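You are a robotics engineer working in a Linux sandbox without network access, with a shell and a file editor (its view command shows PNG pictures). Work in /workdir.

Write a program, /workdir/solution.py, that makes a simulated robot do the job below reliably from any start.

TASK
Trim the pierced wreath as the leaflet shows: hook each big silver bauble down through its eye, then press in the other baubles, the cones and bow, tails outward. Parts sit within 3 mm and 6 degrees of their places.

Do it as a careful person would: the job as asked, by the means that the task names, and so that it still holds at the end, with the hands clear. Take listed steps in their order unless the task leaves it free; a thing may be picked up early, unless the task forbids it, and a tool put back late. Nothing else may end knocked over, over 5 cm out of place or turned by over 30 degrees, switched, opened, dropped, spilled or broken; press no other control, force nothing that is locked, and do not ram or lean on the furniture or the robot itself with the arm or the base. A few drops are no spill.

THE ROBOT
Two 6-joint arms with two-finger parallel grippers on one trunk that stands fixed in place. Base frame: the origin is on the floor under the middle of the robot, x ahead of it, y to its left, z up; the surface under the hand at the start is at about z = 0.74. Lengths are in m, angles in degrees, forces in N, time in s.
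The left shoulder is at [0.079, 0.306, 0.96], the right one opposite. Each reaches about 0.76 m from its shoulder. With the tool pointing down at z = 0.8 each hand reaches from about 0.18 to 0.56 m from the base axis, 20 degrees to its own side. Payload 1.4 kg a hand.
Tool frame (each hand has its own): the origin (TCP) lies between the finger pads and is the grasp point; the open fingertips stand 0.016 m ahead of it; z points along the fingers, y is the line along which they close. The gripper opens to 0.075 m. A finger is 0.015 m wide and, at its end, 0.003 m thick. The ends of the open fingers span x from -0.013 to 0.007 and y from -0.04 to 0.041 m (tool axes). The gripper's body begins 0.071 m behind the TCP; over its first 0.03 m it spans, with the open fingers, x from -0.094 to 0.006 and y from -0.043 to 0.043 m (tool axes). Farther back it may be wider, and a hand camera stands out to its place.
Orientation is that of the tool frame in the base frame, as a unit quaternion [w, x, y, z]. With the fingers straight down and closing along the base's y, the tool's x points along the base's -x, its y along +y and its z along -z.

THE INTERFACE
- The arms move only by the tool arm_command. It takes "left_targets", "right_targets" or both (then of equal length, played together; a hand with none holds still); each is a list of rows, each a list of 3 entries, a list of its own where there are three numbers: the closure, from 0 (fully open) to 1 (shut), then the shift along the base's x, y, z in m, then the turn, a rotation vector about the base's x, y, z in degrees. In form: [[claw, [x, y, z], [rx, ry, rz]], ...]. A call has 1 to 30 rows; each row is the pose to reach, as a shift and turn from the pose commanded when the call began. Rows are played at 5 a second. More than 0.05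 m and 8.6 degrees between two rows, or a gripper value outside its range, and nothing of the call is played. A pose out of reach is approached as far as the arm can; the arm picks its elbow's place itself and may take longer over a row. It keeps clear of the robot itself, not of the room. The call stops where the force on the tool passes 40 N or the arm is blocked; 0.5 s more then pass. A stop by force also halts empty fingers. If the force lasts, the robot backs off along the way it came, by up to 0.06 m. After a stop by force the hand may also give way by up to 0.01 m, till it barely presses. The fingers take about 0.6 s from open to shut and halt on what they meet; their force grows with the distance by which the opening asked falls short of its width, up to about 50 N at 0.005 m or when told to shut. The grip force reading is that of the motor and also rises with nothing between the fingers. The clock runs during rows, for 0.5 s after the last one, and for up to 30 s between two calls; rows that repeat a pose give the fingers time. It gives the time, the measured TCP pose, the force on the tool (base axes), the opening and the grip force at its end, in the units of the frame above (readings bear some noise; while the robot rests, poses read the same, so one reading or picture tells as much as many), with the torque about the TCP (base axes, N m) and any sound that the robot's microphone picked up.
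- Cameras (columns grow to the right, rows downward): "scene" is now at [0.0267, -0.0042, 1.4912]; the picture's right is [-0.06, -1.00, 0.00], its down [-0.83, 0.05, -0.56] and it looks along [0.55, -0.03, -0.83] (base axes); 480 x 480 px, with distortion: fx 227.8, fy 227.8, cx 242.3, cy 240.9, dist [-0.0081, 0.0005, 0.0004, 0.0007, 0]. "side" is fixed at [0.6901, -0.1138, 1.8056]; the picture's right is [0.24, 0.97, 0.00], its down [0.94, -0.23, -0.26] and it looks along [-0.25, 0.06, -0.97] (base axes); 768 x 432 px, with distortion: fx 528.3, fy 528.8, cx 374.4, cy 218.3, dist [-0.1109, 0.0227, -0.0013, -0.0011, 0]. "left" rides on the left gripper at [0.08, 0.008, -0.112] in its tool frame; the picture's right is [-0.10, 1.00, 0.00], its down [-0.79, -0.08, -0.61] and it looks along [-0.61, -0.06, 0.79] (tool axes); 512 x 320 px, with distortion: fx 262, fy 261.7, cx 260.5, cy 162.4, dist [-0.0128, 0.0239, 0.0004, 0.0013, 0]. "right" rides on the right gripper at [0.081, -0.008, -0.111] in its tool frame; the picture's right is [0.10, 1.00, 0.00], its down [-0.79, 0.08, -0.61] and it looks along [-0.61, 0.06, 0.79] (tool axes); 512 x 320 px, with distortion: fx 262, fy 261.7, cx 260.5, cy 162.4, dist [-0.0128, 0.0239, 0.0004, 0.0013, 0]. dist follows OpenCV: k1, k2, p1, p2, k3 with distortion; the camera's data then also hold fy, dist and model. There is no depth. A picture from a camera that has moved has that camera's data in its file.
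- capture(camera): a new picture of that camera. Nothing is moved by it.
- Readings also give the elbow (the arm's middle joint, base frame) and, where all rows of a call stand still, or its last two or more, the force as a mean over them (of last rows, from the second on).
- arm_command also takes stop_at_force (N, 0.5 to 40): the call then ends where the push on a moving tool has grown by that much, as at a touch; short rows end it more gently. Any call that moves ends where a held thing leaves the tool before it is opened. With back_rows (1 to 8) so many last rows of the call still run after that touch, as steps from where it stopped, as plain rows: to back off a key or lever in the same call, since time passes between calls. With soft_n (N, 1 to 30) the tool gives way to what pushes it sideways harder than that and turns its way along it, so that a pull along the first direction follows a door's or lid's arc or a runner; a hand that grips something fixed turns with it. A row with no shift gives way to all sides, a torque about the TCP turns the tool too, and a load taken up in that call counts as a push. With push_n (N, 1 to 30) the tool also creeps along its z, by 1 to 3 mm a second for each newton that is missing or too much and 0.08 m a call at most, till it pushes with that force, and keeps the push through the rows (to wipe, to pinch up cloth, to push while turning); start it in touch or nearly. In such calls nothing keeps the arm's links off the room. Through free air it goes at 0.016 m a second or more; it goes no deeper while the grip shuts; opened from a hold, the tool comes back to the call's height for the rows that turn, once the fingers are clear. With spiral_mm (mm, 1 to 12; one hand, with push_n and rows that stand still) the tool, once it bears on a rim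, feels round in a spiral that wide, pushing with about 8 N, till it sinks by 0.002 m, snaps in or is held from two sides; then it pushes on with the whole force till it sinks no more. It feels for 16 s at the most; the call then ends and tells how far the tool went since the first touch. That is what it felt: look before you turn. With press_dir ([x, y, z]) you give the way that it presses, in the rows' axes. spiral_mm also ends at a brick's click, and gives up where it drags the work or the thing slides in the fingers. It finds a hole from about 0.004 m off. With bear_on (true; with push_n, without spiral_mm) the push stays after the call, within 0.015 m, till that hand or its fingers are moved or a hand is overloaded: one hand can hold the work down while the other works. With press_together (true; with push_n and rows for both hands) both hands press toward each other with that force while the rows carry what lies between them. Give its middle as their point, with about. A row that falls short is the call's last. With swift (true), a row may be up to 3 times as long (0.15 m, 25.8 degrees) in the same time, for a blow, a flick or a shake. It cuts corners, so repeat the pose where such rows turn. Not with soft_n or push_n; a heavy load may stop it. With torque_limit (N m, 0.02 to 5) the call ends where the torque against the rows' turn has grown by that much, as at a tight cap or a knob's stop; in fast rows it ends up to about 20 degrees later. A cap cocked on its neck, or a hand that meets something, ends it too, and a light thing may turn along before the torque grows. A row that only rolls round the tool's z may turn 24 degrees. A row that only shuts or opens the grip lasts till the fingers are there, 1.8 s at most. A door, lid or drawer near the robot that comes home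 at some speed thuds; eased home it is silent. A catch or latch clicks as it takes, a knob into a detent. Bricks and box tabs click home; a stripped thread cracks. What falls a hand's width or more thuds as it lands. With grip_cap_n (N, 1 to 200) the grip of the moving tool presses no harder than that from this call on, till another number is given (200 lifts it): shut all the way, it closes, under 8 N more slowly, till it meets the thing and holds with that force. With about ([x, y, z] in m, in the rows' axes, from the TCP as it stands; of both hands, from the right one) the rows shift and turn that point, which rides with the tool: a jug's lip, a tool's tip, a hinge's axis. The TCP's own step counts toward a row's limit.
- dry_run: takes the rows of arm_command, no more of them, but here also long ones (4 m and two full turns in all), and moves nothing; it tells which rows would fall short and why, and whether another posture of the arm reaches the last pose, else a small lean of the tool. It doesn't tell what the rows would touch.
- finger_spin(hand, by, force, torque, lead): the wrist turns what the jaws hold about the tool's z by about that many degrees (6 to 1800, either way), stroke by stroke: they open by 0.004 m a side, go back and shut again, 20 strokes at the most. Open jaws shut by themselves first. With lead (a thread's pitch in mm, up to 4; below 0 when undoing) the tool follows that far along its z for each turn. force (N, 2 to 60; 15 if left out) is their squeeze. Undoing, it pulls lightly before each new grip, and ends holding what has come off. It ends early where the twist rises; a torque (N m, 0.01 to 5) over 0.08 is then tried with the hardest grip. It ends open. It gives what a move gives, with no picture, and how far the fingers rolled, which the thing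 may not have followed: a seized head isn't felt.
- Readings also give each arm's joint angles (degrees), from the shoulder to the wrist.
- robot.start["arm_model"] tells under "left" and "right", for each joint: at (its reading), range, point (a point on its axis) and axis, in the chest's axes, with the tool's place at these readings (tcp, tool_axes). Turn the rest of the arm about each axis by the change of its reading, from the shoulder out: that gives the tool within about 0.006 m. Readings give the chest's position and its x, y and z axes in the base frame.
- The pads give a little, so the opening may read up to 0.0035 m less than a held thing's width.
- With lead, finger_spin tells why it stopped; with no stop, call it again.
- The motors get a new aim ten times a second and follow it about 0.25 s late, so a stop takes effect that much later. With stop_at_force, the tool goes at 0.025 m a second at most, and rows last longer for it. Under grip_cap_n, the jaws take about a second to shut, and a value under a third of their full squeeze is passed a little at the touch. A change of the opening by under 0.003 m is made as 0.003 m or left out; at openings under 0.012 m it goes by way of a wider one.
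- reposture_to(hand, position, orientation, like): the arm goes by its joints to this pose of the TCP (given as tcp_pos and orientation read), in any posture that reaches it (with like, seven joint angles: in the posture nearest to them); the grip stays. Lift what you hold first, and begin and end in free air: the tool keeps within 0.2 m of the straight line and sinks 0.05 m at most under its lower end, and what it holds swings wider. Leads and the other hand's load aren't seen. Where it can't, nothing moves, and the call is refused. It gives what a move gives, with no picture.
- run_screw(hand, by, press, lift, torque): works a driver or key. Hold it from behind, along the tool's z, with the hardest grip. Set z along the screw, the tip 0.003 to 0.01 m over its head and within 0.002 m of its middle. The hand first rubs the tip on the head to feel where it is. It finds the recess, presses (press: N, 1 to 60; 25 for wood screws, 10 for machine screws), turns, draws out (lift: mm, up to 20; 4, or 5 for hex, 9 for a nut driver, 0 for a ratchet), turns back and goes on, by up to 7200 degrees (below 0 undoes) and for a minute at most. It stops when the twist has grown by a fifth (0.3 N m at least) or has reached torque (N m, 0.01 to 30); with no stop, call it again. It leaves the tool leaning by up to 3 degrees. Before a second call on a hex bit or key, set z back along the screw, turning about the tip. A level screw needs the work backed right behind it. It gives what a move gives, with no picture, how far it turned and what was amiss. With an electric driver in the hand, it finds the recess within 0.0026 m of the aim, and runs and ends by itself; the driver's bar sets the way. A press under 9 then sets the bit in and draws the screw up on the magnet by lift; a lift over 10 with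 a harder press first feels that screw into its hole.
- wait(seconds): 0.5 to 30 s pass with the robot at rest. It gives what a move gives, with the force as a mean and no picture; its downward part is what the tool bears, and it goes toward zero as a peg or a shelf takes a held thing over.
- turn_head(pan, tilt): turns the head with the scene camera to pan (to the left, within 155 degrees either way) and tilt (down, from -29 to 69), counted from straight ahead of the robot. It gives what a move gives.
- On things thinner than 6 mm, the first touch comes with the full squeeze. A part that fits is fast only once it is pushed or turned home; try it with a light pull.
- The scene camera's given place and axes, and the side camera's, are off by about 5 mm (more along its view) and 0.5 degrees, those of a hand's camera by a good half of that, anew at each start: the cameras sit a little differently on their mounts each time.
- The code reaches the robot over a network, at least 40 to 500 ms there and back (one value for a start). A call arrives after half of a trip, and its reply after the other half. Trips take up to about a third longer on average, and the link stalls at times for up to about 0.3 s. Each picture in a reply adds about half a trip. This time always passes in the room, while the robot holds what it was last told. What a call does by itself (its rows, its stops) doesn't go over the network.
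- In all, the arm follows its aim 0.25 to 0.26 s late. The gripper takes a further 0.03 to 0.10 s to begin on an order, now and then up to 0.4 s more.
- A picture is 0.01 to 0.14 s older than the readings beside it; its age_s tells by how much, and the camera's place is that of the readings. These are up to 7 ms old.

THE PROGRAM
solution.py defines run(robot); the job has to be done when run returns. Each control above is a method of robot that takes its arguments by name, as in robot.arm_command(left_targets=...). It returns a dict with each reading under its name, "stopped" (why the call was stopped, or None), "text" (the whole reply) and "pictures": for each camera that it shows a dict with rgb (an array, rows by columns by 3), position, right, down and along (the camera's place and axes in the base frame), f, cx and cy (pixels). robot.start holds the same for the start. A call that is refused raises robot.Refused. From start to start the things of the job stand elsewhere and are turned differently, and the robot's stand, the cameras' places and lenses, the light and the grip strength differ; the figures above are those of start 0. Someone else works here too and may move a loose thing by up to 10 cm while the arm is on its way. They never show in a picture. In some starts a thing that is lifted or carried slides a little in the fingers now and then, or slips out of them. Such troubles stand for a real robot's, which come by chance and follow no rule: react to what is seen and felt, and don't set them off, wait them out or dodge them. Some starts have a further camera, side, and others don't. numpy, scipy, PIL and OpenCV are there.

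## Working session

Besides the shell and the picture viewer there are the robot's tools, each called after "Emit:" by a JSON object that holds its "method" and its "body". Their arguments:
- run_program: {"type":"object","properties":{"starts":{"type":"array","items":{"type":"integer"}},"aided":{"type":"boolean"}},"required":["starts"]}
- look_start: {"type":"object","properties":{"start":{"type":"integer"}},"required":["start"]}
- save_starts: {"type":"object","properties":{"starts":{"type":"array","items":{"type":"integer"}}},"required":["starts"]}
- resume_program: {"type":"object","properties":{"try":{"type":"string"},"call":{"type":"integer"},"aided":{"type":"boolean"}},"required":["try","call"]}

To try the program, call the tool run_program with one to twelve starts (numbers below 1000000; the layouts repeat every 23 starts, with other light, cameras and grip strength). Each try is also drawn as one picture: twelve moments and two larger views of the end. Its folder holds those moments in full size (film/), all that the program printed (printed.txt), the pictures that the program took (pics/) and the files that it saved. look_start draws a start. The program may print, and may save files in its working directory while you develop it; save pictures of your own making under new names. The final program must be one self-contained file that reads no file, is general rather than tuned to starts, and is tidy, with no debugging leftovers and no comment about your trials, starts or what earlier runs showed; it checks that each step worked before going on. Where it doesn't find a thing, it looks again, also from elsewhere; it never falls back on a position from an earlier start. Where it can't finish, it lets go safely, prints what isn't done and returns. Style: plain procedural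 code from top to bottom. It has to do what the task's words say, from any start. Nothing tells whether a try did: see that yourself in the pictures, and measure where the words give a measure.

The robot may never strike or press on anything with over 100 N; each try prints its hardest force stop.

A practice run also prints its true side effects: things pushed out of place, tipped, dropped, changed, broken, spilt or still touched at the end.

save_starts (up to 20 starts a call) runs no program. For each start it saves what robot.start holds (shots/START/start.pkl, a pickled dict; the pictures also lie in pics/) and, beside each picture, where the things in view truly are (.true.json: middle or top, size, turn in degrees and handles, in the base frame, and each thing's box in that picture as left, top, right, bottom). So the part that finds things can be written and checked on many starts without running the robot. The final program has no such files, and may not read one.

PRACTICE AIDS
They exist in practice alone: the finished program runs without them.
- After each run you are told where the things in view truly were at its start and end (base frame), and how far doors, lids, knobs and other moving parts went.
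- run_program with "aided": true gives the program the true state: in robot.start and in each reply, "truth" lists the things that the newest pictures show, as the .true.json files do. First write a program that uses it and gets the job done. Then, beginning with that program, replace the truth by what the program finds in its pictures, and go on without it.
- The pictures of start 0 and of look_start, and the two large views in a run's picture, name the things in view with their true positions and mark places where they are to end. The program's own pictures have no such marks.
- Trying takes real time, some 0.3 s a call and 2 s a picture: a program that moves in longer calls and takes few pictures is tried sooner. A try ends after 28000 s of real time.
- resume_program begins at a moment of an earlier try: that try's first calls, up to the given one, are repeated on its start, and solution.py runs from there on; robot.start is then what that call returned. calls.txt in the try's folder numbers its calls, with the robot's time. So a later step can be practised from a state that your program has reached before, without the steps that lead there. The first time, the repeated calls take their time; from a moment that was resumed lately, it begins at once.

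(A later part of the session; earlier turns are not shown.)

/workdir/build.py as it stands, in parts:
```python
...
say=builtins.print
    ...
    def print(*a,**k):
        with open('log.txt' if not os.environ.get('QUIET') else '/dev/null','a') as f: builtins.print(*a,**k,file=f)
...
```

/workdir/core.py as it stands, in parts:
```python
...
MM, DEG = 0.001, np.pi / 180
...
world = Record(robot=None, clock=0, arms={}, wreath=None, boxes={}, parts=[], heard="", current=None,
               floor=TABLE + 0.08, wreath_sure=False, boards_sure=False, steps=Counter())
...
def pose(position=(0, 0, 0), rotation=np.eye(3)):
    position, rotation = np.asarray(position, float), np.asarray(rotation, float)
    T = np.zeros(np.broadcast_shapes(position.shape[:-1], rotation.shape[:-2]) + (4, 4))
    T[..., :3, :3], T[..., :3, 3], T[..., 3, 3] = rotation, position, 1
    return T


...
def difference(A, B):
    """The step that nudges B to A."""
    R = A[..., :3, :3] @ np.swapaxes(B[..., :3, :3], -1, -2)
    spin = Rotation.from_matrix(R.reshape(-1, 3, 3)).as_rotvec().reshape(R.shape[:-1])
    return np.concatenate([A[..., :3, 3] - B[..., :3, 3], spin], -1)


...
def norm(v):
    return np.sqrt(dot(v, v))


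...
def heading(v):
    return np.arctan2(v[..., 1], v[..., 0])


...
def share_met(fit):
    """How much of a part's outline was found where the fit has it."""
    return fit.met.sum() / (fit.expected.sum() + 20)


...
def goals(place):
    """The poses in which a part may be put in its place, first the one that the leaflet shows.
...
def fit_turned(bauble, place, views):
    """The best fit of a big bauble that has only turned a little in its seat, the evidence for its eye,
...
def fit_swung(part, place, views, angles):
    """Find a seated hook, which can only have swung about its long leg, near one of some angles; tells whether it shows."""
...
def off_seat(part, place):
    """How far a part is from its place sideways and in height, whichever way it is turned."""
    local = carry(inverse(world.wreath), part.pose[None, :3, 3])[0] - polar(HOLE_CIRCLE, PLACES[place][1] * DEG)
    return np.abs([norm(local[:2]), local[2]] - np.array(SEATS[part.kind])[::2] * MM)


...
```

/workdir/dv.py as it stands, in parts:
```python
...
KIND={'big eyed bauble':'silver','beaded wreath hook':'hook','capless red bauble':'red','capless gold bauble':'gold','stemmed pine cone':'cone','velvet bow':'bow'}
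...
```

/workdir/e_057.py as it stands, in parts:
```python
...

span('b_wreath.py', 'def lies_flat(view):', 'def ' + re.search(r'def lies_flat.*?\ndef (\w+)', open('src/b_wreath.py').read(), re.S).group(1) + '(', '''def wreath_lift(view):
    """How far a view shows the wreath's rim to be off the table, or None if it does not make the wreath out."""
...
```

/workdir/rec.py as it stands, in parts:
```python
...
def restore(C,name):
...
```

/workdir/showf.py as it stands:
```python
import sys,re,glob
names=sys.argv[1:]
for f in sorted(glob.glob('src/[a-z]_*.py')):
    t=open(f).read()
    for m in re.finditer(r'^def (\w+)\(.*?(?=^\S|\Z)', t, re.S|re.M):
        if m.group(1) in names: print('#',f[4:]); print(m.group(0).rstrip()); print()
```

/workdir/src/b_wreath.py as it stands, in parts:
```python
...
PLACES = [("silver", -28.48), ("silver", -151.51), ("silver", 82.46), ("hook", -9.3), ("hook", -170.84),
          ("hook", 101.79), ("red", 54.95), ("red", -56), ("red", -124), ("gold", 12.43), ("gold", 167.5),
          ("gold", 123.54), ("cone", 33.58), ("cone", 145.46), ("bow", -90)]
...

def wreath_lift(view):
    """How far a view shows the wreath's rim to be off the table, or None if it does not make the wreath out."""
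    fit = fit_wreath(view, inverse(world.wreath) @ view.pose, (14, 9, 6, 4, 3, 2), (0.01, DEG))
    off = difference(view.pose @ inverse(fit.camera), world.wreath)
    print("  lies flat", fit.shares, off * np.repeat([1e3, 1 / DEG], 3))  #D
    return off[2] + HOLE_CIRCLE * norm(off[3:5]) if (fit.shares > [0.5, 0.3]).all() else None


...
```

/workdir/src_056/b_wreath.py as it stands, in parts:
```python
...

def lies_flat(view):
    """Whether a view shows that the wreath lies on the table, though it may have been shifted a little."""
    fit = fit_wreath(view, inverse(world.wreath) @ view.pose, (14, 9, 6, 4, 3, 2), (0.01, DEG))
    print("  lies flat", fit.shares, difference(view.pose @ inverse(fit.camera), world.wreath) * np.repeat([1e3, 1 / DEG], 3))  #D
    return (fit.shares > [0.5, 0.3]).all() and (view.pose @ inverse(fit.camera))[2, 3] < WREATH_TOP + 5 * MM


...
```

```bash
cd /workdir && python3 - <<'EOF'
import re
old=open('src_056/b_wreath.py').read(); new=open('src/b_wreath.py').read()
a=old.index('def lies_flat'); seg=old[a:old.index('\ndef ',a+10)+1]
tail=seg[seg.index('\n\n\n')+3:]
print(repr(tail))
a=new.index('def wreath_lift'); b=new.index('\ndef ',a+10)+1
open('src/b_wreath.py','w').write(new[:b]+tail+new[b:])
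EOF
python3 build.py && python3 lint.py core && diff src_056/b_wreath.py src/b_wreath.py
cat > t93.py <<'EOF'
from dv import *
import sys,glob
out=[]
C.print=lambda *a: None
np.set_printoptions(precision=1,suppress=True,linewidth=200)
def truth_of(T,part,name):
    L=[t for t in T if C.KIND.get(t['name'])==part.kind]
    w=[t for t in T if 'wreath' in t['name'] and 'hook' not in t['name']]
    t=min(L,key=lambda t:norm(np.array(t['centre'])-part.pose[:3,3])); return t,(w[0]['yaw'] if w else None)
kind=sys.argv[1]
for f in sorted(glob.glob(f'runs/056_start*/d_*seen_{kind}.pkl')):
    part,T,_,truth=rec.restore(C,f)
    places=[p for p in range(6) if PLACES[p][0]==kind and C.off_seat(part,p).max()<6*MM]
    if not places or not truth: continue
    place=places[0]; t,wy=truth_of(truth,part,kind)
    wy=heading(world.wreath[:3,0])/DEG
    off=difference(part.pose,goals(place)[0])[3:]/DEG
    if kind=='hook':
        if not part.snapped: continue
        t0=time.time(); s=fit_swung(part,place,part.views,np.array([0,8,-8,16,-16,28,-28,42,-42,58,-58])*DEG)
        a=difference(part.pose,goals(place)[0])[5]/DEG; tr=(t['yaw']-wy+180)%360-180
        say(f[14:23],place,len(part.views),'run %.1f'%off[2],'now %.1f'%a,s,'true %.1f'%tr,'%.1fs'%(time.time()-t0),'<<<' if abs(a-tr)>3 else '')
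    elif norm(off)>4:
        fit,proof,lead=fit_turned(part,place,part.views)
        say(f[14:23],place,len(part.views),'run',off,'now',difference(fit.pose,goals(place)[0])[3:]/DEG,'proof %.0f lead %.0f share %.2f'%(proof,lead,share_met(fit)),'true %.0f %d'%((t['yaw']-heading(goals(place)[0][:3,0])/DEG+180)%360-180,t['tilt']))
EOF
(timeout 150 python3 t93.py hook > o1.txt 2>&1 &) ; timeout 150 python3 t93.py silver > o2.txt 2>&1; sleep 45; cat o2.txt; cat o1.txt
```

```text
'# ---------------------------------------------------------------- calibration\n\nWREATH_SPREAD = np.array([0.05, 0.05, 0.0003, 0.0005, 0.0005, 0.2])\nREADING_NOISE = np.repeat([0.35 * MM, 0.06 * DEG], 3)\n\n\n'
unused ['run', 'say']
318,319c318,319
< def lies_flat(view):
<     """Whether a view shows that the wreath lies on the table, though it may have been shifted a little."""
---
> def wreath_lift(view):
>     """How far a view shows the wreath's rim to be off the table, or None if it does not make the wreath out."""
321,322c321,323
<     print("  lies flat", fit.shares, difference(view.pose @ inverse(fit.camera), world.wreath) * np.repeat([1e3, 1 / DEG], 3))  #D
<     return (fit.shares > [0.5, 0.3]).all() and (view.pose @ inverse(fit.camera))[2, 3] < WREATH_TOP + 5 * MM
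---
>     off = difference(view.pose @ inverse(fit.camera), world.wreath)
>     print("  lies flat", fit.shares, off * np.repeat([1e3, 1 / DEG], 3))  #D
>     return off[2] + HOLE_CIRCLE * norm(off[3:5]) if (fit.shares > [0.5, 0.3]).all() else None
72/d_0258 1 2 run [ -1.7  -2.  -14.9] now [ -1.5  -2.7 -14.5] proof 79 lead 80 share 0.77 true 78 116
72/d_1345 1 4 run [-1.3 -0.6  8.6] now [-0.7  2.5  5.1] proof 12 lead 20 share 0.64 true 80 116
72/d_1394 1 4 run [ 30.3 -70.4  39.3] now [ 1.3 -0.5  5.2] proof 10 lead 20 share 0.71 true 77 113
75/d_0961 1 4 run [-1.3  3.1  2.4] now [-0.3  3.5  1.9] proof 34 lead 32 share 0.82 true 93 117
75/d_1847 1 3 run [-0.5  1.6  3.9] now [ 1.7 -2.9  6.1] proof 10 lead 5 share 0.70 true 93 117
76/d_0870 2 4 run [ 1.3  1.  -5.5] now [ 1.3  1.4 -5.7] proof 37 lead 36 share 0.78 true 84 113
77/d_1224 0 4 run [ -0.1   1.8 -11.9] now [ -0.2   1.9 -11.9] proof 73 lead 74 share 0.83 true 84 117
77/d_1238 0 4 run [ -0.1   2.2 -11.7] now [ -0.1   2.2 -11.8] proof 77 lead 79 share 0.77 true 84 117
77/d_1264 0 4 run [  0.3   2.  -11.8] now [  0.9   2.2 -11.5] proof 58 lead 64 share 0.75 true 84 117
77/d_1930 0 4 run [-6.8  6.2 -8.7] now [ -0.    2.4 -12.3] proof 63 lead 65 share 0.76 true 83 117
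77/d_1944 0 4 run [-9.7  7.6 -7.1] now [ -3.1   4.2 -10.6] proof 77 lead 80 share 0.82 true 83 117
77/d_1958 0 4 run [ -0.2   1.8 -12.2] now [ -1.5   2.4 -11.7] proof 81 lead 83 share 0.80 true 83 117
77/d_1991 0 4 run [-10.1   7.7  -7. ] now [ -1.6   4.2 -11.5] proof 86 lead 85 share 0.78 true 83 117
78/d_0298 2 2 run [ 4.6 -0.6 -0.1] now [ 4.7 -0.7 -0. ] proof 43 lead 40 share 0.83 true 92 109
78/d_0906 1 2 run [-4.  -1.3 -0.1] now [-1.2 -0.2 -1.5] proof 18 lead 12 share 0.78 true 89 114
79/d_0230 1 2 run [-55.1 -17.5  28.8] now [-1.   3.4  0.4] proof 16 lead 27 share 0.72 true 91 117
79/d_0315 1 2 run [13.5  3.5 -5.6] now [-2.7 -2.5  4.1] proof 6 lead 11 share 0.67 true 71 114
79/d_0919 2 4 run [ -0.5 -28.1  15.3] now [-1.9 -1.1  2.2] proof 44 lead 36 share 0.81 true 105 116
80/d_0996 2 4 run [-2.9 -1.9  5.5] now [-3.  -2.3  5.6] proof 62 lead 64 share 0.85 true 99 117
81/d_0278 2 2 run [ 3.1 -3.  -3.2] now [ 3.1 -1.  -4.1] proof 47 lead 43 share 0.82 true 90 111
85/d_1219 1 2 run [ 2.5  0.9 -3.3] now [ 2.5  1.6 -3.6] proof 18 lead 16 share 0.83 true 87 112
90/d_0177 0 2 run [ 75.6 -24.9 -37.4] now [ 0.6 -0.5 -0.7] proof 11 lead 5 share 0.78 true 89 114
90/d_0213 0 2 run [-75.3  25.1  36.1] now [1.1 0.1 0.6] proof 10 lead 15 share 0.74 true 175 114
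90/d_0947 0 4 run [-0.8  2.  -4.1] now [ 0.1  1.5 -4.7] proof 63 lead 67 share 0.80 true 87 116
90/d_1490 2 4 run [ 0.  -5.3  3.1] now [-0.5 -1.8  1.3] proof 55 lead 44 share 0.87 true 94 115
```

```bash
cd /workdir && cat o1.txt; python3 - <<'EOF'
import glob,re,subprocess
import numpy as np
n=0
for f in sorted(glob.glob('runs/05[56]_*/log.txt')):
    L=open(f).read().split('\n')
    for i,l in enumerate(L):
        if l.strip().startswith('sunk'):
            es=[]
            for m in L[i+1:i+80]:
                if m.startswith('  eye'):
                    g=re.search(r'eye \[([^\]]*)\].*proof (\S+) lead (\S+)',m); es.append((round(float(np.linalg.norm([float(v) for v in g.group(1).split()])),1),int(g.group(2)),int(g.group(3))))
                if 'bears' in m or 'STEP' in m: break
            if es:
                n+=1
                if max(e[0] for e in es[1:] or es)>3.5: print(f[5:16],es)
print(n)
EOF
```

```text
72/d_0719 3 2 run 30.7 now 30.7 True true 29.7 0.5s 
72/d_0767 3 4 run -30.1 now -30.0 True true -32.3 0.5s 
72/d_0793 3 2 run 1.7 now 1.7 True true 0.7 0.4s 
72/d_0936 4 4 run 0.9 now 1.1 True true 0.7 0.9s 
72/d_1072 5 4 run 59.3 now 59.3 True true 57.7 0.8s 
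72/d_1108 5 2 run -7.3 now -7.5 True true -4.3 0.4s <<<
72/d_1131 5 2 run 14.5 now 15.0 True true 16.7 0.4s 
72/d_1176 5 3 run 5.8 now 5.8 True true 4.5 0.6s 
72/d_1199 5 3 run -9.7 now -9.7 True true -9.5 0.6s 
72/d_1224 5 2 run 9.0 now 9.1 True true 8.5 0.4s 
72/d_1240 5 2 run -7.1 now -7.2 True true -7.5 0.4s 
72/d_1260 5 2 run 12.9 now 12.9 True true 11.5 0.4s 
72/d_1286 5 4 run -1.6 now -1.6 True true -2.5 0.8s 
74/d_0386 3 2 run 1.1 now 1.2 True true 0.2 0.4s 
74/d_0488 4 2 run -2.9 now -2.9 True true -1.8 0.4s 
74/d_0591 5 2 run 74.7 now 75.1 True true 75.2 0.4s 
74/d_0637 5 2 run 1.2 now 1.2 True true 3.2 0.4s 
74/d_1349 3 4 run -0.6 now -0.6 True true 0.9 0.9s 
74/d_1364 4 4 run 0.8 now -0.3 True true -2.1 0.8s 
74/d_1377 5 4 run 2.1 now 2.2 True true 2.9 0.8s 
75/d_0392 3 2 run -59.3 now -59.3 True true -59.4 0.4s 
75/d_0427 3 2 run -18.9 now -20.1 True true -19.4 0.4s 
75/d_0455 3 2 run -3.4 now -3.5 True true -3.4 0.4s 
75/d_0581 4 3 run -1.1 now -1.1 True true -0.4 0.6s 
75/d_0877 5 2 run 74.7 now 74.7 True true 75.6 0.4s 
75/d_0909 5 2 run 60.5 now 60.4 True true 59.4 0.4s 
75/d_0940 5 3 run -2.8 now -2.7 True true -4.6 0.6s 
75/d_1860 3 2 run -4.2 now -4.2 False true -3.9 0.4s 
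75/d_1873 4 4 run 0.3 now 0.4 True true 0.1 0.8s 
75/d_1885 5 4 run -2.0 now -2.0 True true -3.9 0.8s 
76/d_0351 3 2 run -0.2 now -0.2 True true -0.1 0.4s 
76/d_0503 4 3 run -2.1 now -2.1 True true -2.1 0.4s 
76/d_0686 5 2 run 66.1 now 66.1 False true 65.9 0.3s 
76/d_0720 5 2 run 36.4 now 36.6 True true 37.7 0.4s 
76/d_0751 5 3 run -4.5 now -4.4 True true -5.3 0.5s 
76/d_0791 5 4 run 13.7 now 13.7 False true 13.7 0.7s 
76/d_0841 5 3 run 3.3 now 3.3 True true 2.9 0.6s 
76/d_1597 3 4 run -170.6 now -170.6 False true -0.2 0.8s <<<
76/d_1866 4 2 run -2.0 now -2.0 True true -1.8 0.3s 
76/d_1875 5 3 run 2.6 now 2.2 True true 3.2 0.6s 
77/d_0434 3 2 run -1.1 now -1.4 True true -1.2 0.4s 
77/d_0563 4 2 run 1.3 now 1.3 True true -0.2 0.4s 
77/d_2100 4 2 run -0.8 now -0.9 True true -0.5 0.4s 
78/d_0428 3 3 run 0.2 now 0.2 True true 0.8 0.7s 
78/d_0593 4 3 run 0.3 now 0.3 True true -0.2 0.7s 
78/d_0753 5 2 run 26.6 now 26.7 True true 27.8 0.5s 
78/d_0796 5 2 run 12.2 now 12.1 True true 12.8 0.4s 
78/d_0813 5 2 run 10.5 now 10.7 True true 11.8 0.4s 
78/d_0831 5 2 run 9.5 now 9.6 True true 11.8 0.4s 
78/d_0869 5 3 run 13.7 now 13.7 True true 12.4 0.6s 
78/d_0894 5 2 run 0.6 now 0.7 True true -0.6 0.4s 
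78/d_1589 3 4 run 2.0 now 2.1 True true -0.0 0.8s 
78/d_1612 4 4 run 0.8 now 0.8 False true 2.0 0.8s 
78/d_1628 5 4 run 2.0 now 1.1 True true -0.0 0.8s 
79/d_0575 3 3 run 1.6 now 1.6 True true 1.1 0.7s 
79/d_0668 4 2 run -3.0 now 0.3 True true -0.9 0.4s 
79/d_0756 5 2 run 45.3 now 45.0 True true 45.1 0.4s 
79/d_0808 5 3 run -9.8 now -9.6 True true -8.9 0.7s 
79/d_0836 5 2 run 15.5 now 15.7 True true 16.1 0.5s 
79/d_0874 5 3 run -7.5 now -7.4 True true -5.9 0.7s 
79/d_0893 5 2 run 0.7 now 0.7 True true 0.1 0.5s 
79/d_1514 3 2 run 3.2 now 3.5 True true 4.4 0.5s 
79/d_1521 4 3 run -1.1 now -1.1 False true -0.6 0.7s 
79/d_1539 5 4 run -0.3 now 0.6 True true 0.4 0.9s 
80/d_0387 3 2 run 0.6 now 0.7 True true -0.4 0.4s 
80/d_0548 4 2 run -1.3 now -1.3 True true -1.4 0.4s 
80/d_0832 5 2 run 91.1 now 91.1 False true 91.6 0.4s 
80/d_0863 5 2 run 46.4 now 46.5 True true 51.7 0.4s <<<
80/d_0890 5 2 run -8.9 now -9.0 True true -7.3 0.4s 
80/d_0932 5 2 run 16.7 now 16.5 True true 15.7 0.2s 
80/d_0965 5 2 run -2.8 now -2.8 True true -3.3 0.2s 
81/d_0419 3 2 run 0.3 now 0.3 True true -0.2 0.4s 
81/d_0604 4 2 run 0.3 now 0.6 True true -0.2 0.4s 
85/d_0342 3 2 run 0.1 now 0.1 True true -0.2 0.4s 
85/d_0556 4 4 run 1.2 now 1.2 True true 1.8 0.8s 
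85/d_0650 5 3 run -1.2 now -1.2 True true -0.2 0.6s 
85/d_1231 3 3 run -1.4 now -1.4 True true -1.0 0.6s 
85/d_1245 4 4 run 1.6 now 6.4 True true 1.0 0.9s <<<
85/d_1264 5 4 run -2.3 now -2.2 True true -0.9 0.8s 
90/d_0482 3 2 run -1.0 now -1.0 True true -0.0 0.4s 
90/d_0599 4 2 run -1.1 now -1.1 True true 1.0 0.4s 
90/d_0737 5 4 run 89.7 now 89.8 True true 90.0 0.9s 
90/d_0771 5 3 run -6.7 now -5.6 True true -3.0 0.7s 
90/d_0828 5 4 run 13.2 now 13.1 True true 13.0 0.8s 
90/d_0868 5 2 run -6.7 now -8.0 True true -5.8 0.4s 
90/d_0901 5 2 run 11.2 now 11.2 True true 11.2 0.4s 
90/d_0932 5 3 run 0.8 now 0.5 True true 1.2 0.6s 
90/d_1544 3 4 run 0.5 now 0.6 True true -0.2 0.8s 
90/d_1578 4 4 run 0.0 now -0.1 True true 0.8 0.8s 
90/d_1596 5 4 run 3.4 now 3.1 True true 0.8 0.8s 
91/d_0381 3 4 run -2.5 now -2.6 True true -3.2 0.8s 
91/d_0472 4 4 run 0.1 now 0.1 True true -1.2 0.8s 
91/d_0596 5 3 run -1.2 now -1.3 True true -1.2 0.6s 
91/d_1184 3 4 run -2.7 now -2.6 True true -2.5 0.9s 
91/d_1195 4 4 run 0.9 now 0.8 True true -0.5 0.9s 
91/d_1210 5 4 run 0.1 now 1.0 True true -1.5 0.6s 
055_start60 [(8.0, 4, 1), (3.4, 10, 4), (7.9, 13, 3), (1.5, 12, 4)]
055_start60 [(8.9, 8, 4), (8.8, 14, 8), (8.8, 22, 17)]
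055_start60 [(8.4, 0, 0), (9.8, 3, 1), (9.8, 3, 1), (0.9, 8, 5)]
055_start66 [(3.6, 3, 3), (0.8, 5, 1), (8.4, 11, 2), (0.6, 14, 12)]
055_start69 [(1.9, 3, 2), (8.6, 6, 0), (0.8, 9, 3), (1.4, 12, 8)]
055_start69 [(8.8, 0, 0), (2.9, 3, 1), (8.8, 8, 0), (1.2, 12, 2)]
055_start70 [(8.3, 0, 0), (1.4, 2, 1), (9.2, 11, 4), (1.4, 12, 7)]
055_start73 [(5.9, 7, 3), (7.7, 6, 1), (5.8, 10, 2), (5.7, 10, 2)]
056_start72 [(6.5, 6, 3), (6.5, 6, 3), (3.0, 8, 6), (3.1, 11, 15)]
056_start76 [(9.1, 0, 0), (1.0, 2, 0), (1.0, 7, 3), (4.5, 13, 0)]
056_start77 [(6.5, 2, 1), (6.3, 8, 3), (6.8, 8, 4), (2.7, 10, 4)]
056_start79 [(8.5, 0, 0), (8.5, 0, 0), (0.4, 4, 1), (0.3, 5, 7)]
056_start81 [(8.4, 0, 0), (8.4, 0, 0), (8.4, 0, 0), (8.4, 0, 0)]
77
```

```bash
cd /workdir && python3 lg.py 056_start90 737 902 m | cut -c1-130 | grep -v "examine\|before the\|^ off\|~eyed\|~wreath" | head -120; python3 showf.py swing_with | head -50
```

```text
S 5 n 765 t 1629
 swung [0.3 -1 0.1 -0.2 0.7 -6.7] [85 13 14] [127 21 20] sd 1.5 T633,-36,770/-93/0
 swing by 7 of 7 left 0 cost 4.1 lean 57 [0.9 0.3]
 at grip [-0.5 -0.2 -1.7 0.1 0.1 0.1] n=785 gap 0 [snap]
 swung [0.1 -0.1 -0 -0.2 -0.1 -0.7] [4 4 3] [20 6 4] sd 1.9 T633,-35,770/-92/1
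 late 0 [-0.8 0.5 -2.9 0.1 -0.2 -0.3] n=797 gap 0 [snap]
 swung [-1.1 1.4 -0 -0.2 -0 11.6] [4 5 2] [21 6 4] sd 2.2 T633,-35,770/-90/0
 late 0 [-1.3 0.3 -2.2 0.1 -0.7 0.5] n=809 gap 0 [snap]
   ~hook 633,-36,770/-91/0>632,-34,770/-79/0 n810
S 5 n 812 t 1734
 swung [-1.5 1.4 0 0.5 0.4 13.2] [89 14 23] [168 22 30] sd 1.4 T632,-34,770/-77/0
 swing by -13 of -13 right 0 cost 0.9 lean 31 [0.7 -0.3]
 at grip [0.7 -0.5 -0.2 0.1 -0.1 -0.3] n=837 gap 0 [snap]
 swung [-2 2.4 0 0.1 0.1 20.4] [13 1 0] [25 1 0] sd 2.9 T632,-34,770/-77/0
 late 3.4 [0.7 -0.5 0.4 -0.9 1.2 -0.6] n=839 gap 0 [snap]
 swung [-0.2 0.4 0 0 -0 3.1] [8 1 0] [20 1 0] sd 3.3 T633,-35,770/-85/0
 late 3.4 [0.6 0.8 0.7 -0.5 0.9 -0.6] n=843 gap 0 [snap]
 swung [0 -0 -0 -0 -0 0.2] [5 1 0] [15 1 0] sd 3.6 T633,-35,770/-89/0
 late 3.4 [-0.4 -0.2 -0.8 -0.1 0.2 -0.2] n=846 gap 0 [snap]
   ~hook 632,-34,770/-79/0>633,-36,770/-94/0 n848
 swung [-0.3 0.5 0 -0 -0 3.6] [0 0 0] [0 0 0] sd 10 T633,-36,770/-94/0
 late 3.4 [0.1 0.1 0.9 -0.2 0.2 -0.2] n=850 gap 0 [snap]
S 5 n 853 t 1822
the wreath is not where it was
 wreath again [0.9 0.8] [514.9 -63.3] [515.6 -61.9]
S 5 n 862 t 1849
 swung [0.4 -0.8 0 -0.2 0.3 -6.7] [77 13 9] [95 13 10] sd 1.3 T634,-36,770/-96/0
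 swing by 7 of 7 left 0.034 cost 4.3 lean 63 [-0.2 0.6]
 at grip [-0.3 -0.1 -1.7 0.2 0.1 0] n=880 gap 34 [snap]
 swung [0.6 -0.9 0 0.1 0.1 -7.7] [0 5 3] [22 5 4] sd 1.2 T633,-36,770/-92/0
 late 0 [-0.4 0.6 -1.7 -0.8 -1.1 -0.1] n=892 gap 34 [snap]
 swung [-0.3 0.4 0 -0 -0 3.7] [0 3 4] [23 5 4] sd 1.3 T633,-35,770/-91/0
 late 0 [-0.6 0.2 -1.2 -0.3 -1.2 -0.6] n=894 gap 34 [snap]
   ~hook 633,-36,770/-94/0>632,-34,770/-83/0 n895
S 5 n 897 t 1935
 swung [-1.2 1.9 -0 -0.2 0.8 11.2] [79 9 16] [86 9 17] sd 1.2 T632,-34,770/-79/0
 swing by -11 of -11 right 0 cost 1 lean 40 [0.2 2.9]
 at grip [1 0.4 0.6 0.6 -1.2 0.2] n=913 gap 0 [snap]
 swung [-0.5 0.5 -0 -0.4 0 5.4] [7 5 4] [24 6 4] sd 1.5 T633,-35,770/-86/0
 late -0.1 [-0.2 -0.4 1.1 0.4 -0.6 0.1] n=918 gap 0 [snap]
 swung [-0.3 0.3 0 0.1 0 3] [10 4 4] [23 6 4] sd 1.5 T633,-35,770/-86/0
 late 0.3 [0.4 0.5 -0.3 0.1 -0.9 0.3] n=920 gap 0 [snap]
 swung [-0.1 0 -0 0.1 0 0.8] [12 6 5] [25 6 5] sd 1.4 T633,-35,770/-88/0
 late 0.6 [-0.7 -0 -0.9 0.3 -0.5 0] n=923 gap 0 [snap]
# h_plan.py
def swing_with(part, arm, gap, angle):
    """The best way for a fingertip of an arm to swing a seated hook by an angle; the best styles found are varied."""
    angles, count = np.linspace(0, angle, int(abs(angle) / (25 * DEG)) + 2), 12000
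    styles = np.c_[Rotation.from_matrix(downward(count, 68 * DEG)[:, :3, :3]).as_rotvec(), random.uniform(0, [1.2, 3], (count, 2))]
    rough = pose(part.pose[:3, 3]) @ np.array([rolled(styles, 0), rolled(styles, angle)]) @ pose(-fingertip(gap)[:4].mean(0))
    styles = styles[np.isfinite(strain(joints_for(arm, rough))).all(0)][:1500]
    for _ in range(3):
        costs, starts = swing_costs(part, arm, gap, angles, styles)
        if not len(k := np.argsort(costs)[:min(np.isfinite(costs).sum(), 8)]):
            return Record(cost=np.inf)
        best = Record(arm=arm, grip=inverse(part.pose) @ starts[k[0]], style=styles[k[:1]], gap=gap, angle=angle, cost=costs[k[0]])
        styles = np.vstack([styles[k], random.normal(styles[random.choice(k, 150)], [0.15, 0.15, 0.15, 0.2, 0.5])])
    return best
```

```bash
cd /workdir && python3 showf.py examine_hooked find_eye is_threaded thread fit_swung swing new_part
```

```text
# f_find.py
def new_part(kind, T):
    return Record(kind=kind, shape=SHAPES[kind], pose=T, holder=None, in_hand=None, views=[], place=None, presses=0,
                  snapped=False, credit=0, doubts=0, failures=0, strokes=0)

# i_carry.py
def find_eye(hook, place, views):
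    """See where the eye of the bauble in a place lies under a held hook, with more pictures while it is in doubt.
    Gives the likeliest pose of the bauble, or None if that is not there at all."""
    bauble = part_at(place)
    marks = carry(goals(place)[0], np.linspace(bauble.shape.marks[0], bauble.shape.root, 6))
    for looks_left in (3, 2, 1, 0):
        best, proof, lead = fit_turned(bauble, place, [view for view in views if view.registered])
        print("  eye", eye_offset(best.pose, place) * 1e3, best.met, best.expected, "proof %.0f lead %.0f" % (proof, lead), dev_truth(bauble))  #D
        if proof > 8 and lead > 15 or not looks_left:
            break
        try:
            views = views + [watch(hook, marks, UP, views)]
            register(views[-1])
        except Trouble as trouble:
            print(trouble)
    if proof > 4 and lead > 10:
        bauble.pose = best.pose
    make_way(hook.holder, hook.holder.q, 0.045)
    return best.pose if best.met[0] > 0.4 * best.expected[0] - 10 and proof > -12 else None

# i_carry.py
def thread(hook, place, mouth, tip):
    """Bring the tip of a held hook straight down through the eye of the bauble in a place, and on over the hole."""
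    arm, bauble = hook.holder, part_at(place)
    if (find_eye(hook, place, hook.views) is None or norm(eye_offset(bauble.pose, place)) > 0.01) and bauble.doubts < 2:
        bauble.doubts, bauble.place = bauble.doubts + 1, None
        set_down(hook)
        raise Trouble("the silver bauble's eye is not over the hole")
    through = shifted(mouth, 0.85 * eye_offset(bauble.pose, place) + 3.5 * MM * UP)
    ready = short_of(arm, through, tip, 0.011 * UP)
    glide(arm, ready, tip)
    steer(arm, ready, tip, 0.8 * MM, 4 * MM)
    dev_show(arm, "ready %s" % (miss_at(arm, ready, tip) * np.repeat([1e3, 1 / DEG], 3)))  #D
    for _ in range(2):
        if miss_at(arm, through, tip)[2] < -2 * MM:
            glide(arm, through, tip)
            dev_show(arm, "through %s" % (miss_at(arm, through, tip) * np.repeat([1e3, 1 / DEG], 3)))  #D
    steer(arm, on_arc(arm, mouth, tip, 3.5 * MM), tip, MM, 5 * MM)
    bauble.pose = goals(place)[0]

# i_carry.py
def is_threaded(hook, place):
    """Whether the leg of a held hook, with its tip in the hole, is inside the eye of the bauble in a place."""
    with suppress(WreathLost):
        register(view := look(hook.holder))
    bauble, likely = part_at(place), find_eye(hook, place, [view])
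    if likely is not None and norm(eye_offset(likely, place)) > 4.6 * MM and bauble.doubts < 3:
        bauble.doubts += 1
        return False
    return norm(eye_offset(bauble.pose, place)) < 5.4 * MM

# i_carry.py
def fit_swung(part, place, views, angles):
    """Find a seated hook, which can only have swung about its long leg, near one of some angles; tells whether it shows."""
    part.pose, fits = nearest_goal(part, place), []
    for T in swung(part, np.array(angles)):
        twist = np.r_[9 * MM * T[:3, 1], UP] * 10 * DEG
        fits.append(fit_part(part, views, T, np.linalg.inv(np.linalg.inv(spring(0.4 * MM, DEG)) + np.outer(twist, twist))))
    fit = max(fits, key=partial(merit_of, part.shape))
    print("  swung", difference(fit.pose, goals(place)[0]) * np.repeat([1e3, 1 / DEG], 3), fit.met, fit.expected, "sd %.1f" % (fit.covariance[5, 5] ** .5 / DEG), dev_truth(part))  #D
    shows = fit.met.sum() > max(7, 0.45 * fit.expected.sum())
    part.pose = fit.pose if shows else part.pose
    return shows

# i_carry.py
def swing(part, place):
    """Swing a seated hook round with a fingertip, in steps that end as the pictures tell."""
    part.pose = nearest_goal(part, place)
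    stroke = plan_swing(part, angle := swing_left(part, place))
    arm, sense, frame = stroke.arm, np.sign(angle), inverse(approach(part, stroke, abs(stroke.gap)))
    part.pose = nearest_goal(part, place)
    goal, late = frame @ part.pose @ stroke.grip, 0

    def meeting():
        tools, chances = beside_bead(part.pose, sense, angle - swing_left(part, place), stroke.style, stroke.gap)
        if chances[0] < 0.2:
            raise Trouble("the fingertip has lost the hook")
        return frame @ tools[0]

    try:
        reach_in(arm, goal, way_out(goal) if stroke.gap else way_up(goal), False)
        for _ in range(20):
            left = sense * (swing_left(part, place) - angle + stroke.angle)
            if left < 2.5 * DEG or late > 4 * MM or abs(miss_at(arm, goal, PINCH)[2]) > 4 * MM:
                break
            part.pose = swung(part, step := sense * min(0.6 * left, 15 * DEG))
            glide(arm, goal := shifted(meeting(), late * sense * part.pose[:3, 1]), PINCH, 0.003)
            steer(arm, goal, PINCH, 0.7 * MM + 1.5 * MM * min(left, 1), 2 * MM)
            register(view := look(arm))
            if fit_swung(part, place, [view], [0, -1.2 * step]):
                late = max(-sense * miss_at(arm, meeting(), PINCH)[:3] @ part.pose[:3, 1], -2 * MM)
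            dev_show(arm, "late %.1f %s" % (late * 1e3, miss_at(arm, goal, PINCH) * np.repeat([1e3, 1 / DEG], 3)))  #D
    finally:
        glide(arm, tool_of(arm) @ pose(-0.012 * UP))
        glide(arm, shifted(tool_of(arm), APPROACH * (way_out(goal) if stroke.gap else way_up(goal))), PINCH, 0.008)

# j_job.py
def examine_hooked(part, place):
    """Look at a hook that has snapped into a place. It can only have swung, so no other pose is tried."""
    known, part.views = part.pose, []
    for count in range(1, 6):
        look_closely(part)
        part.pose = known
        if count > 2 and fit_swung(part, place, part.views, np.array([0, 8, -8, 16, -16, 28, -28, 42, -42, 58, -58]) * DEG):
            return
```

```bash
cd /workdir && cat src/j_job.py; wc -l src/*.py
```

```text
# ---------------------------------------------------------------- the job

TIME_LIMIT = 7000


def set_up():
    """Calibrate the arms and find everything on the table."""
    start_arms()
    for attempts_left in range(3, -1, -1):
        try:
            for arm in world.arms.values():
                park(arm)
            find_leaflet(overview := glance_at_wreath())
            find_surroundings(overview)
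            calibrate()
            break
        except Trouble as trouble:
            print(trouble)
            if not attempts_left:
                raise
    search_table(world.arms.values())


def stands_in(part, place):
    """Whether a part stands in the hole of a place, at whatever depth."""
    mouth = carry(world.wreath, polar(HOLE_CIRCLE, PLACES[place][1] * DEG)[None])
    if part.kind == "silver":
        return norm(part.pose[:3, 3] - goals(place)[0, :3, 3]) < 4 * MM
    along = carry(inverse(part.pose), mouth)[0] - part.shape.marks[0]
    return part.pose[2, 2] > np.cos(42 * DEG) and MM < along[2] and norm(along[:2]) < 4 * MM + min(0.4 * along[2], 4 * MM)


def off_seat(part, place):
    """How far a part is from its place sideways and in height, whichever way it is turned."""
    local = carry(inverse(world.wreath), part.pose[None, :3, 3])[0] - polar(HOLE_CIRCLE, PLACES[place][1] * DEG)
    return np.abs([norm(local[:2]), local[2]] - np.array(SEATS[part.kind])[::2] * MM)


def is_fast(part, place):
    """Whether a part has been pressed or hooked into a place, so that the wreath would come along with it."""
    fixed = part.presses or part.snapped
    if part.kind == "silver":
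        fixed = any(hook.kind == "hook" and is_fast(hook, place + 3) for hook in world.parts)
    return bool(fixed) and off_seat(part, place).max() < 4 * MM


def is_seated(part, place):
    """Whether a part was heard to snap into a place, or shows as deep in it after much pressing."""
    return is_fast(part, place) and (part.snapped or part.presses > 2 and off_seat(part, place)[1] < 1.5 * MM)


def is_home(part, place):
    off = difference(part.pose, goals(place)[0])
    if part.kind == "silver":
        return norm(off[:3]) < 3 * MM and norm(off[3:]) < (4.5 + part.presses / 2 if is_fast(part, place) else 4 + (world.steps[place] > 5)) * DEG
    return is_seated(part, place) and (part.kind in ROUND or abs(off[5]) < (4.8 if part.credit else 3.8) * DEG)


def is_lying(part):
    """Whether a part lies loose, not in a hole."""
    spheres = placed(part.pose, part.shape.spheres)
    return (spheres[:, 2] - spheres[:, 3]).min() > support(part.pose[None, :3, 3])[0][0] - 3 * MM


def free_parts(place):
    """The parts that may go to a place: of its kind and not in another place of that kind."""
    kind = PLACES[place][0]
    others = [other for other, (host, _) in enumerate(PLACES) if host == kind != "silver" and other != place]
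    return [part for part in world.parts if part.kind == kind and part.place is None
            and (part.holder or not any(stands_in(part, other) for other in others))]


def choose_part(place):
    """The part to go on with for a place: the one in hand, else the nearest that has not given trouble."""
    kind, goal = PLACES[place][0], goals(place)[0]
    if missing(kind) and not any(part.holder or part.failures < 5 for part in free_parts(place)):
        world.steps[place] += 3
        search_table(world.arms.values())
    if not free_parts(place):
        raise Trouble(f"no {kind} part is to be found")
    return min(free_parts(place), key=lambda part: (part.holder is None, not stands_in(part, place), part.failures // 5,
                                                    part is not world.current, norm(part.pose[:3, 3] - goal[:3, 3])))


def find_way(part, ends):
    """The next leg toward one of the poses ends, or None; the grips are drawn by chance, so a second search may find one."""
    return plan(part, ends) or plan(part, ends)


def go_on_with_held(part, place):
    if leg := not has_slipped(part) and not is_inserted(part) and find_way(part, goals(place)):
        put(part, leg, place)
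    else:
        set_down(part)


def drive_home(part, place):
    """Press on a part that stands in its place, swing it round, or grip it there to turn and press it."""
    rest = nearest_goal(part, place)
    off = difference(part.pose, rest)
    if part.kind == "hook" and is_seated(part, place):
        return swing(part, place)
    if part.kind == "silver" and norm(eye_offset(part.pose, place)) > 6 * MM:
        world.steps[place] += 5
        raise Trouble("the hook stands beside the eye")
    if part.kind != "silver" and abs(off[5]) < 3.5 * DEG and norm(off[3:]) < 15 * DEG and (part.failures + part.presses) % 3 < 2:
        return poke(part, place)
    leg = find_way(part, rest[None])
    if not leg or not leg.home:
        raise Trouble(f"there is no room to grip the {part.kind} part in its place")
    turn_home(part, place, take(part, leg))


def examine_hooked(part, place):
    """Look at a hook that has snapped into a place. It can only have swung, so no other pose is tried."""
    known, part.views = part.pose, []
    for count in range(1, 6):
        look_closely(part)
        part.pose = known
        if count > 2 and fit_swung(part, place, part.views, np.array([0, 8, -8, 16, -16, 28, -28, 42, -42, 58, -58]) * DEG):
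            return


def examine_turned(part, place):
    """Look again at a big bauble that seems turned in its seat, since the tilt of its eye is easily mistaken."""
    part.pose = goals(place)[0]
    look_closely(part)
    look_closely(part)
    fit, proof, _ = fit_turned(part, place, part.views)
    print("  turned", difference(fit.pose, goals(place)[0]) * np.repeat([1e3, 1 / DEG], 3), fit.met, fit.expected, "proof %.0f" % proof, dev_truth(part))  #D
    if proof > 10 and share_met(fit) > 0.6:
        part.pose = fit.pose
    elif not is_fast(part, place):
        examine(part, 3)


def find_again(part, place):
    """See just how a part lies now; it is searched for if it is gone."""
    known, stood = part.pose, stands_in(part, place)
    if part.kind == "hook" and stood and part.snapped:
        return examine_hooked(part, place)
    if not examine(part) or not is_new(part):
        if stood and part.doubts < 2:
            part.pose, part.doubts = known, part.doubts + 1
            raise WreathLost(f"the {part.kind} part does not show in its place")
        forget(part)
        if stood:
            search_table(world.arms.values())
        adopt_parts(part.views, 2)
        raise Trouble(f"the {part.kind} part is not where it was")
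    if part.kind == "silver" and stands_in(part, place) and not is_home(part, place):
        examine_turned(part, place)
    elif part.kind == "hook" and is_seated(part, place):
        fit_swung(part, place, part.views, np.array([0, 8, -8, 16, -16]) * DEG)
    elif stood and part.snapped and not stands_in(part, place) and norm(part.pose[:3, 3] - known[:3, 3]) < 4 * MM:
        part.pose = known


def advance(place):
    """Take the next step toward filling a place. A part that was once seen to be home is looked at twice before it is touched."""
    part = world.current = choose_part(place)
    if part.holder:
        return go_on_with_held(part, place)
    find_again(part, place)
    off = difference(part.pose, nearest_goal(part, place))
    print("  off", off * np.repeat([1e3, 1 / DEG], 3), stands_in(part, place), is_fast(part, place))  #D
    dev_mark("seen", part, part.pose)  #D
    if is_home(part, place):
        part.place, part.credit = place, 2
        return
    part.credit = max(part.credit - 1, 0)
    if part.credit:
        return
    if not any(part is free for free in free_parts(place)):
        return
    started = part.kind != "silver" and stands_in(part, place) and part.presses < 4 and norm(off[3:]) < 45 * DEG
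    if started or is_fast(part, place):
        return drive_home(part, place)
    check_boards(part.views)
    check_neighbours(part)
    stroke = is_lying(part) and stands_up(part) and plan_stroke(part)
    leg = None if stroke else find_way(part, goals(place))
    if is_lying(part) and not stroke and (leg is None or part.failures > 2 + 2 * part.strokes):
        stroke = plan_stroke(part)
    if stroke:
        return rake(part, stroke)
    if leg is None:
        raise Trouble(f"there is no way to bring the {part.kind} part to its place")
    take(part, leg)
    lift(part, leg)
    put(part, leg, place)


def is_due(place):
    """Whether a place is still to be filled, and can be: a hook needs its bauble."""
    return not part_at(place) and (PLACES[place][0] != "hook" or part_at(place - 3) is not None)


def fill(place, patience):
    """Work on a place till its part is home or so many steps have been spent on it."""
    while is_due(place) and world.steps[place] < patience and world.clock < TIME_LIMIT:
        print("STEP place", place, "n", world.robot.n, "t %.0f" % world.robot.clock)  #D
        world.steps[place] += 1
        try:
            try:
                advance(place)
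                world.wreath_sure = world.boards_sure = False
            except WreathLost as trouble:
                print(trouble)
                find_wreath_again()
        except (Trouble, ValueError) as trouble:
            print(trouble)
            print(__import__("traceback").format_exc() * isinstance(trouble, ValueError), end="")  #D
            if world.current:
                world.current.failures += 1
        dev_checkpoint()  #D
    free_hands()
    for part in world.parts:
        part.views = []


def free_hands():
    """Set down whatever is held, or let it go where it is if there is no way to a free spot."""
    for part in world.parts:
        for way in (set_down, set_down, set_down, let_go):
            try:
                if part.holder:
                    way(part)
            except Trouble as trouble:
                print(trouble)


def inspect():
    """Look over the wreath; a part that does not show as it should has to be looked at closely."""
    views = []
    for arm in [*world.arms.values()] * 2:
        views.append(look_at_wreath(arm, 0.24, 0.34))
        register(views[-1])
    for part in world.parts:
        if part.place is not None:
            home = nearest_goal(part, part.place) if part.kind in ROUND else goals(part.place)[0]
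            fit = fit_part(part, views, home, spring(1.5 * MM, 3 * DEG), (4, 3, 2, 2))
            off = difference(fit.pose, home)
            print("  inspect", part.place, part.kind, off * np.repeat([1e3, 1 / DEG], 3), fit.met, fit.expected)  #D
            if fit.met.sum() < 0.35 * fit.expected.sum() or norm(off[:3]) > 3 * MM or norm(off[3:]) > 5 * DEG:
                part.place = None


def trim(count, patiences=(16, 36)):
    """Fill the first so many places in their order, and go over those again that are left."""
    for patience in patiences:
        for place in range(count):
            fill(place, patience)


def recheck(count, patience):
    """Look closely at the first so many places again: big baubles may roll in their seats, and hooks may swing."""
    for place in range(count):
        if part_at(place) and (PLACES[place][0] != "hook" or part_at(place - 3)) and world.clock < TIME_LIMIT - 300:
            part_at(place).place = None
            fill(place, world.steps[place] + patience)


def do_job():
    trim(3)
    trim(6)
    recheck(3, 8)
    trim(len(PLACES))
    try:
        inspect()
    except WreathLost:
        find_wreath_again()
        inspect()
    trim(len(PLACES), [42])
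    recheck(6, 8)


def run(robot):
    world.robot = robot
    try:
        set_up()
        do_job()
    except Trouble as trouble:
        print(trouble)
    finish()


def finish():
    """Get the hands clear and tell what is left undone."""
    free_hands()
    for arm in world.arms.values():
        try:
            park(arm)
        except Trouble as trouble:
            print(trouble)
    for place, (kind, angle) in enumerate(PLACES):
        if not part_at(place):
            print(f"Not done: the {kind} part at {angle:.0f} degrees on the wreath.")
   518 src/a_base.py
   457 src/b_wreath.py
   106 src/c_room.py
   101 src/d_shapes.py
   295 src/e_fit.py
   208 src/f_find.py
   135 src/g_hands.py
   666 src/h_plan.py
   597 src/i_carry.py
   300 src/j_job.py
  3383 total
```

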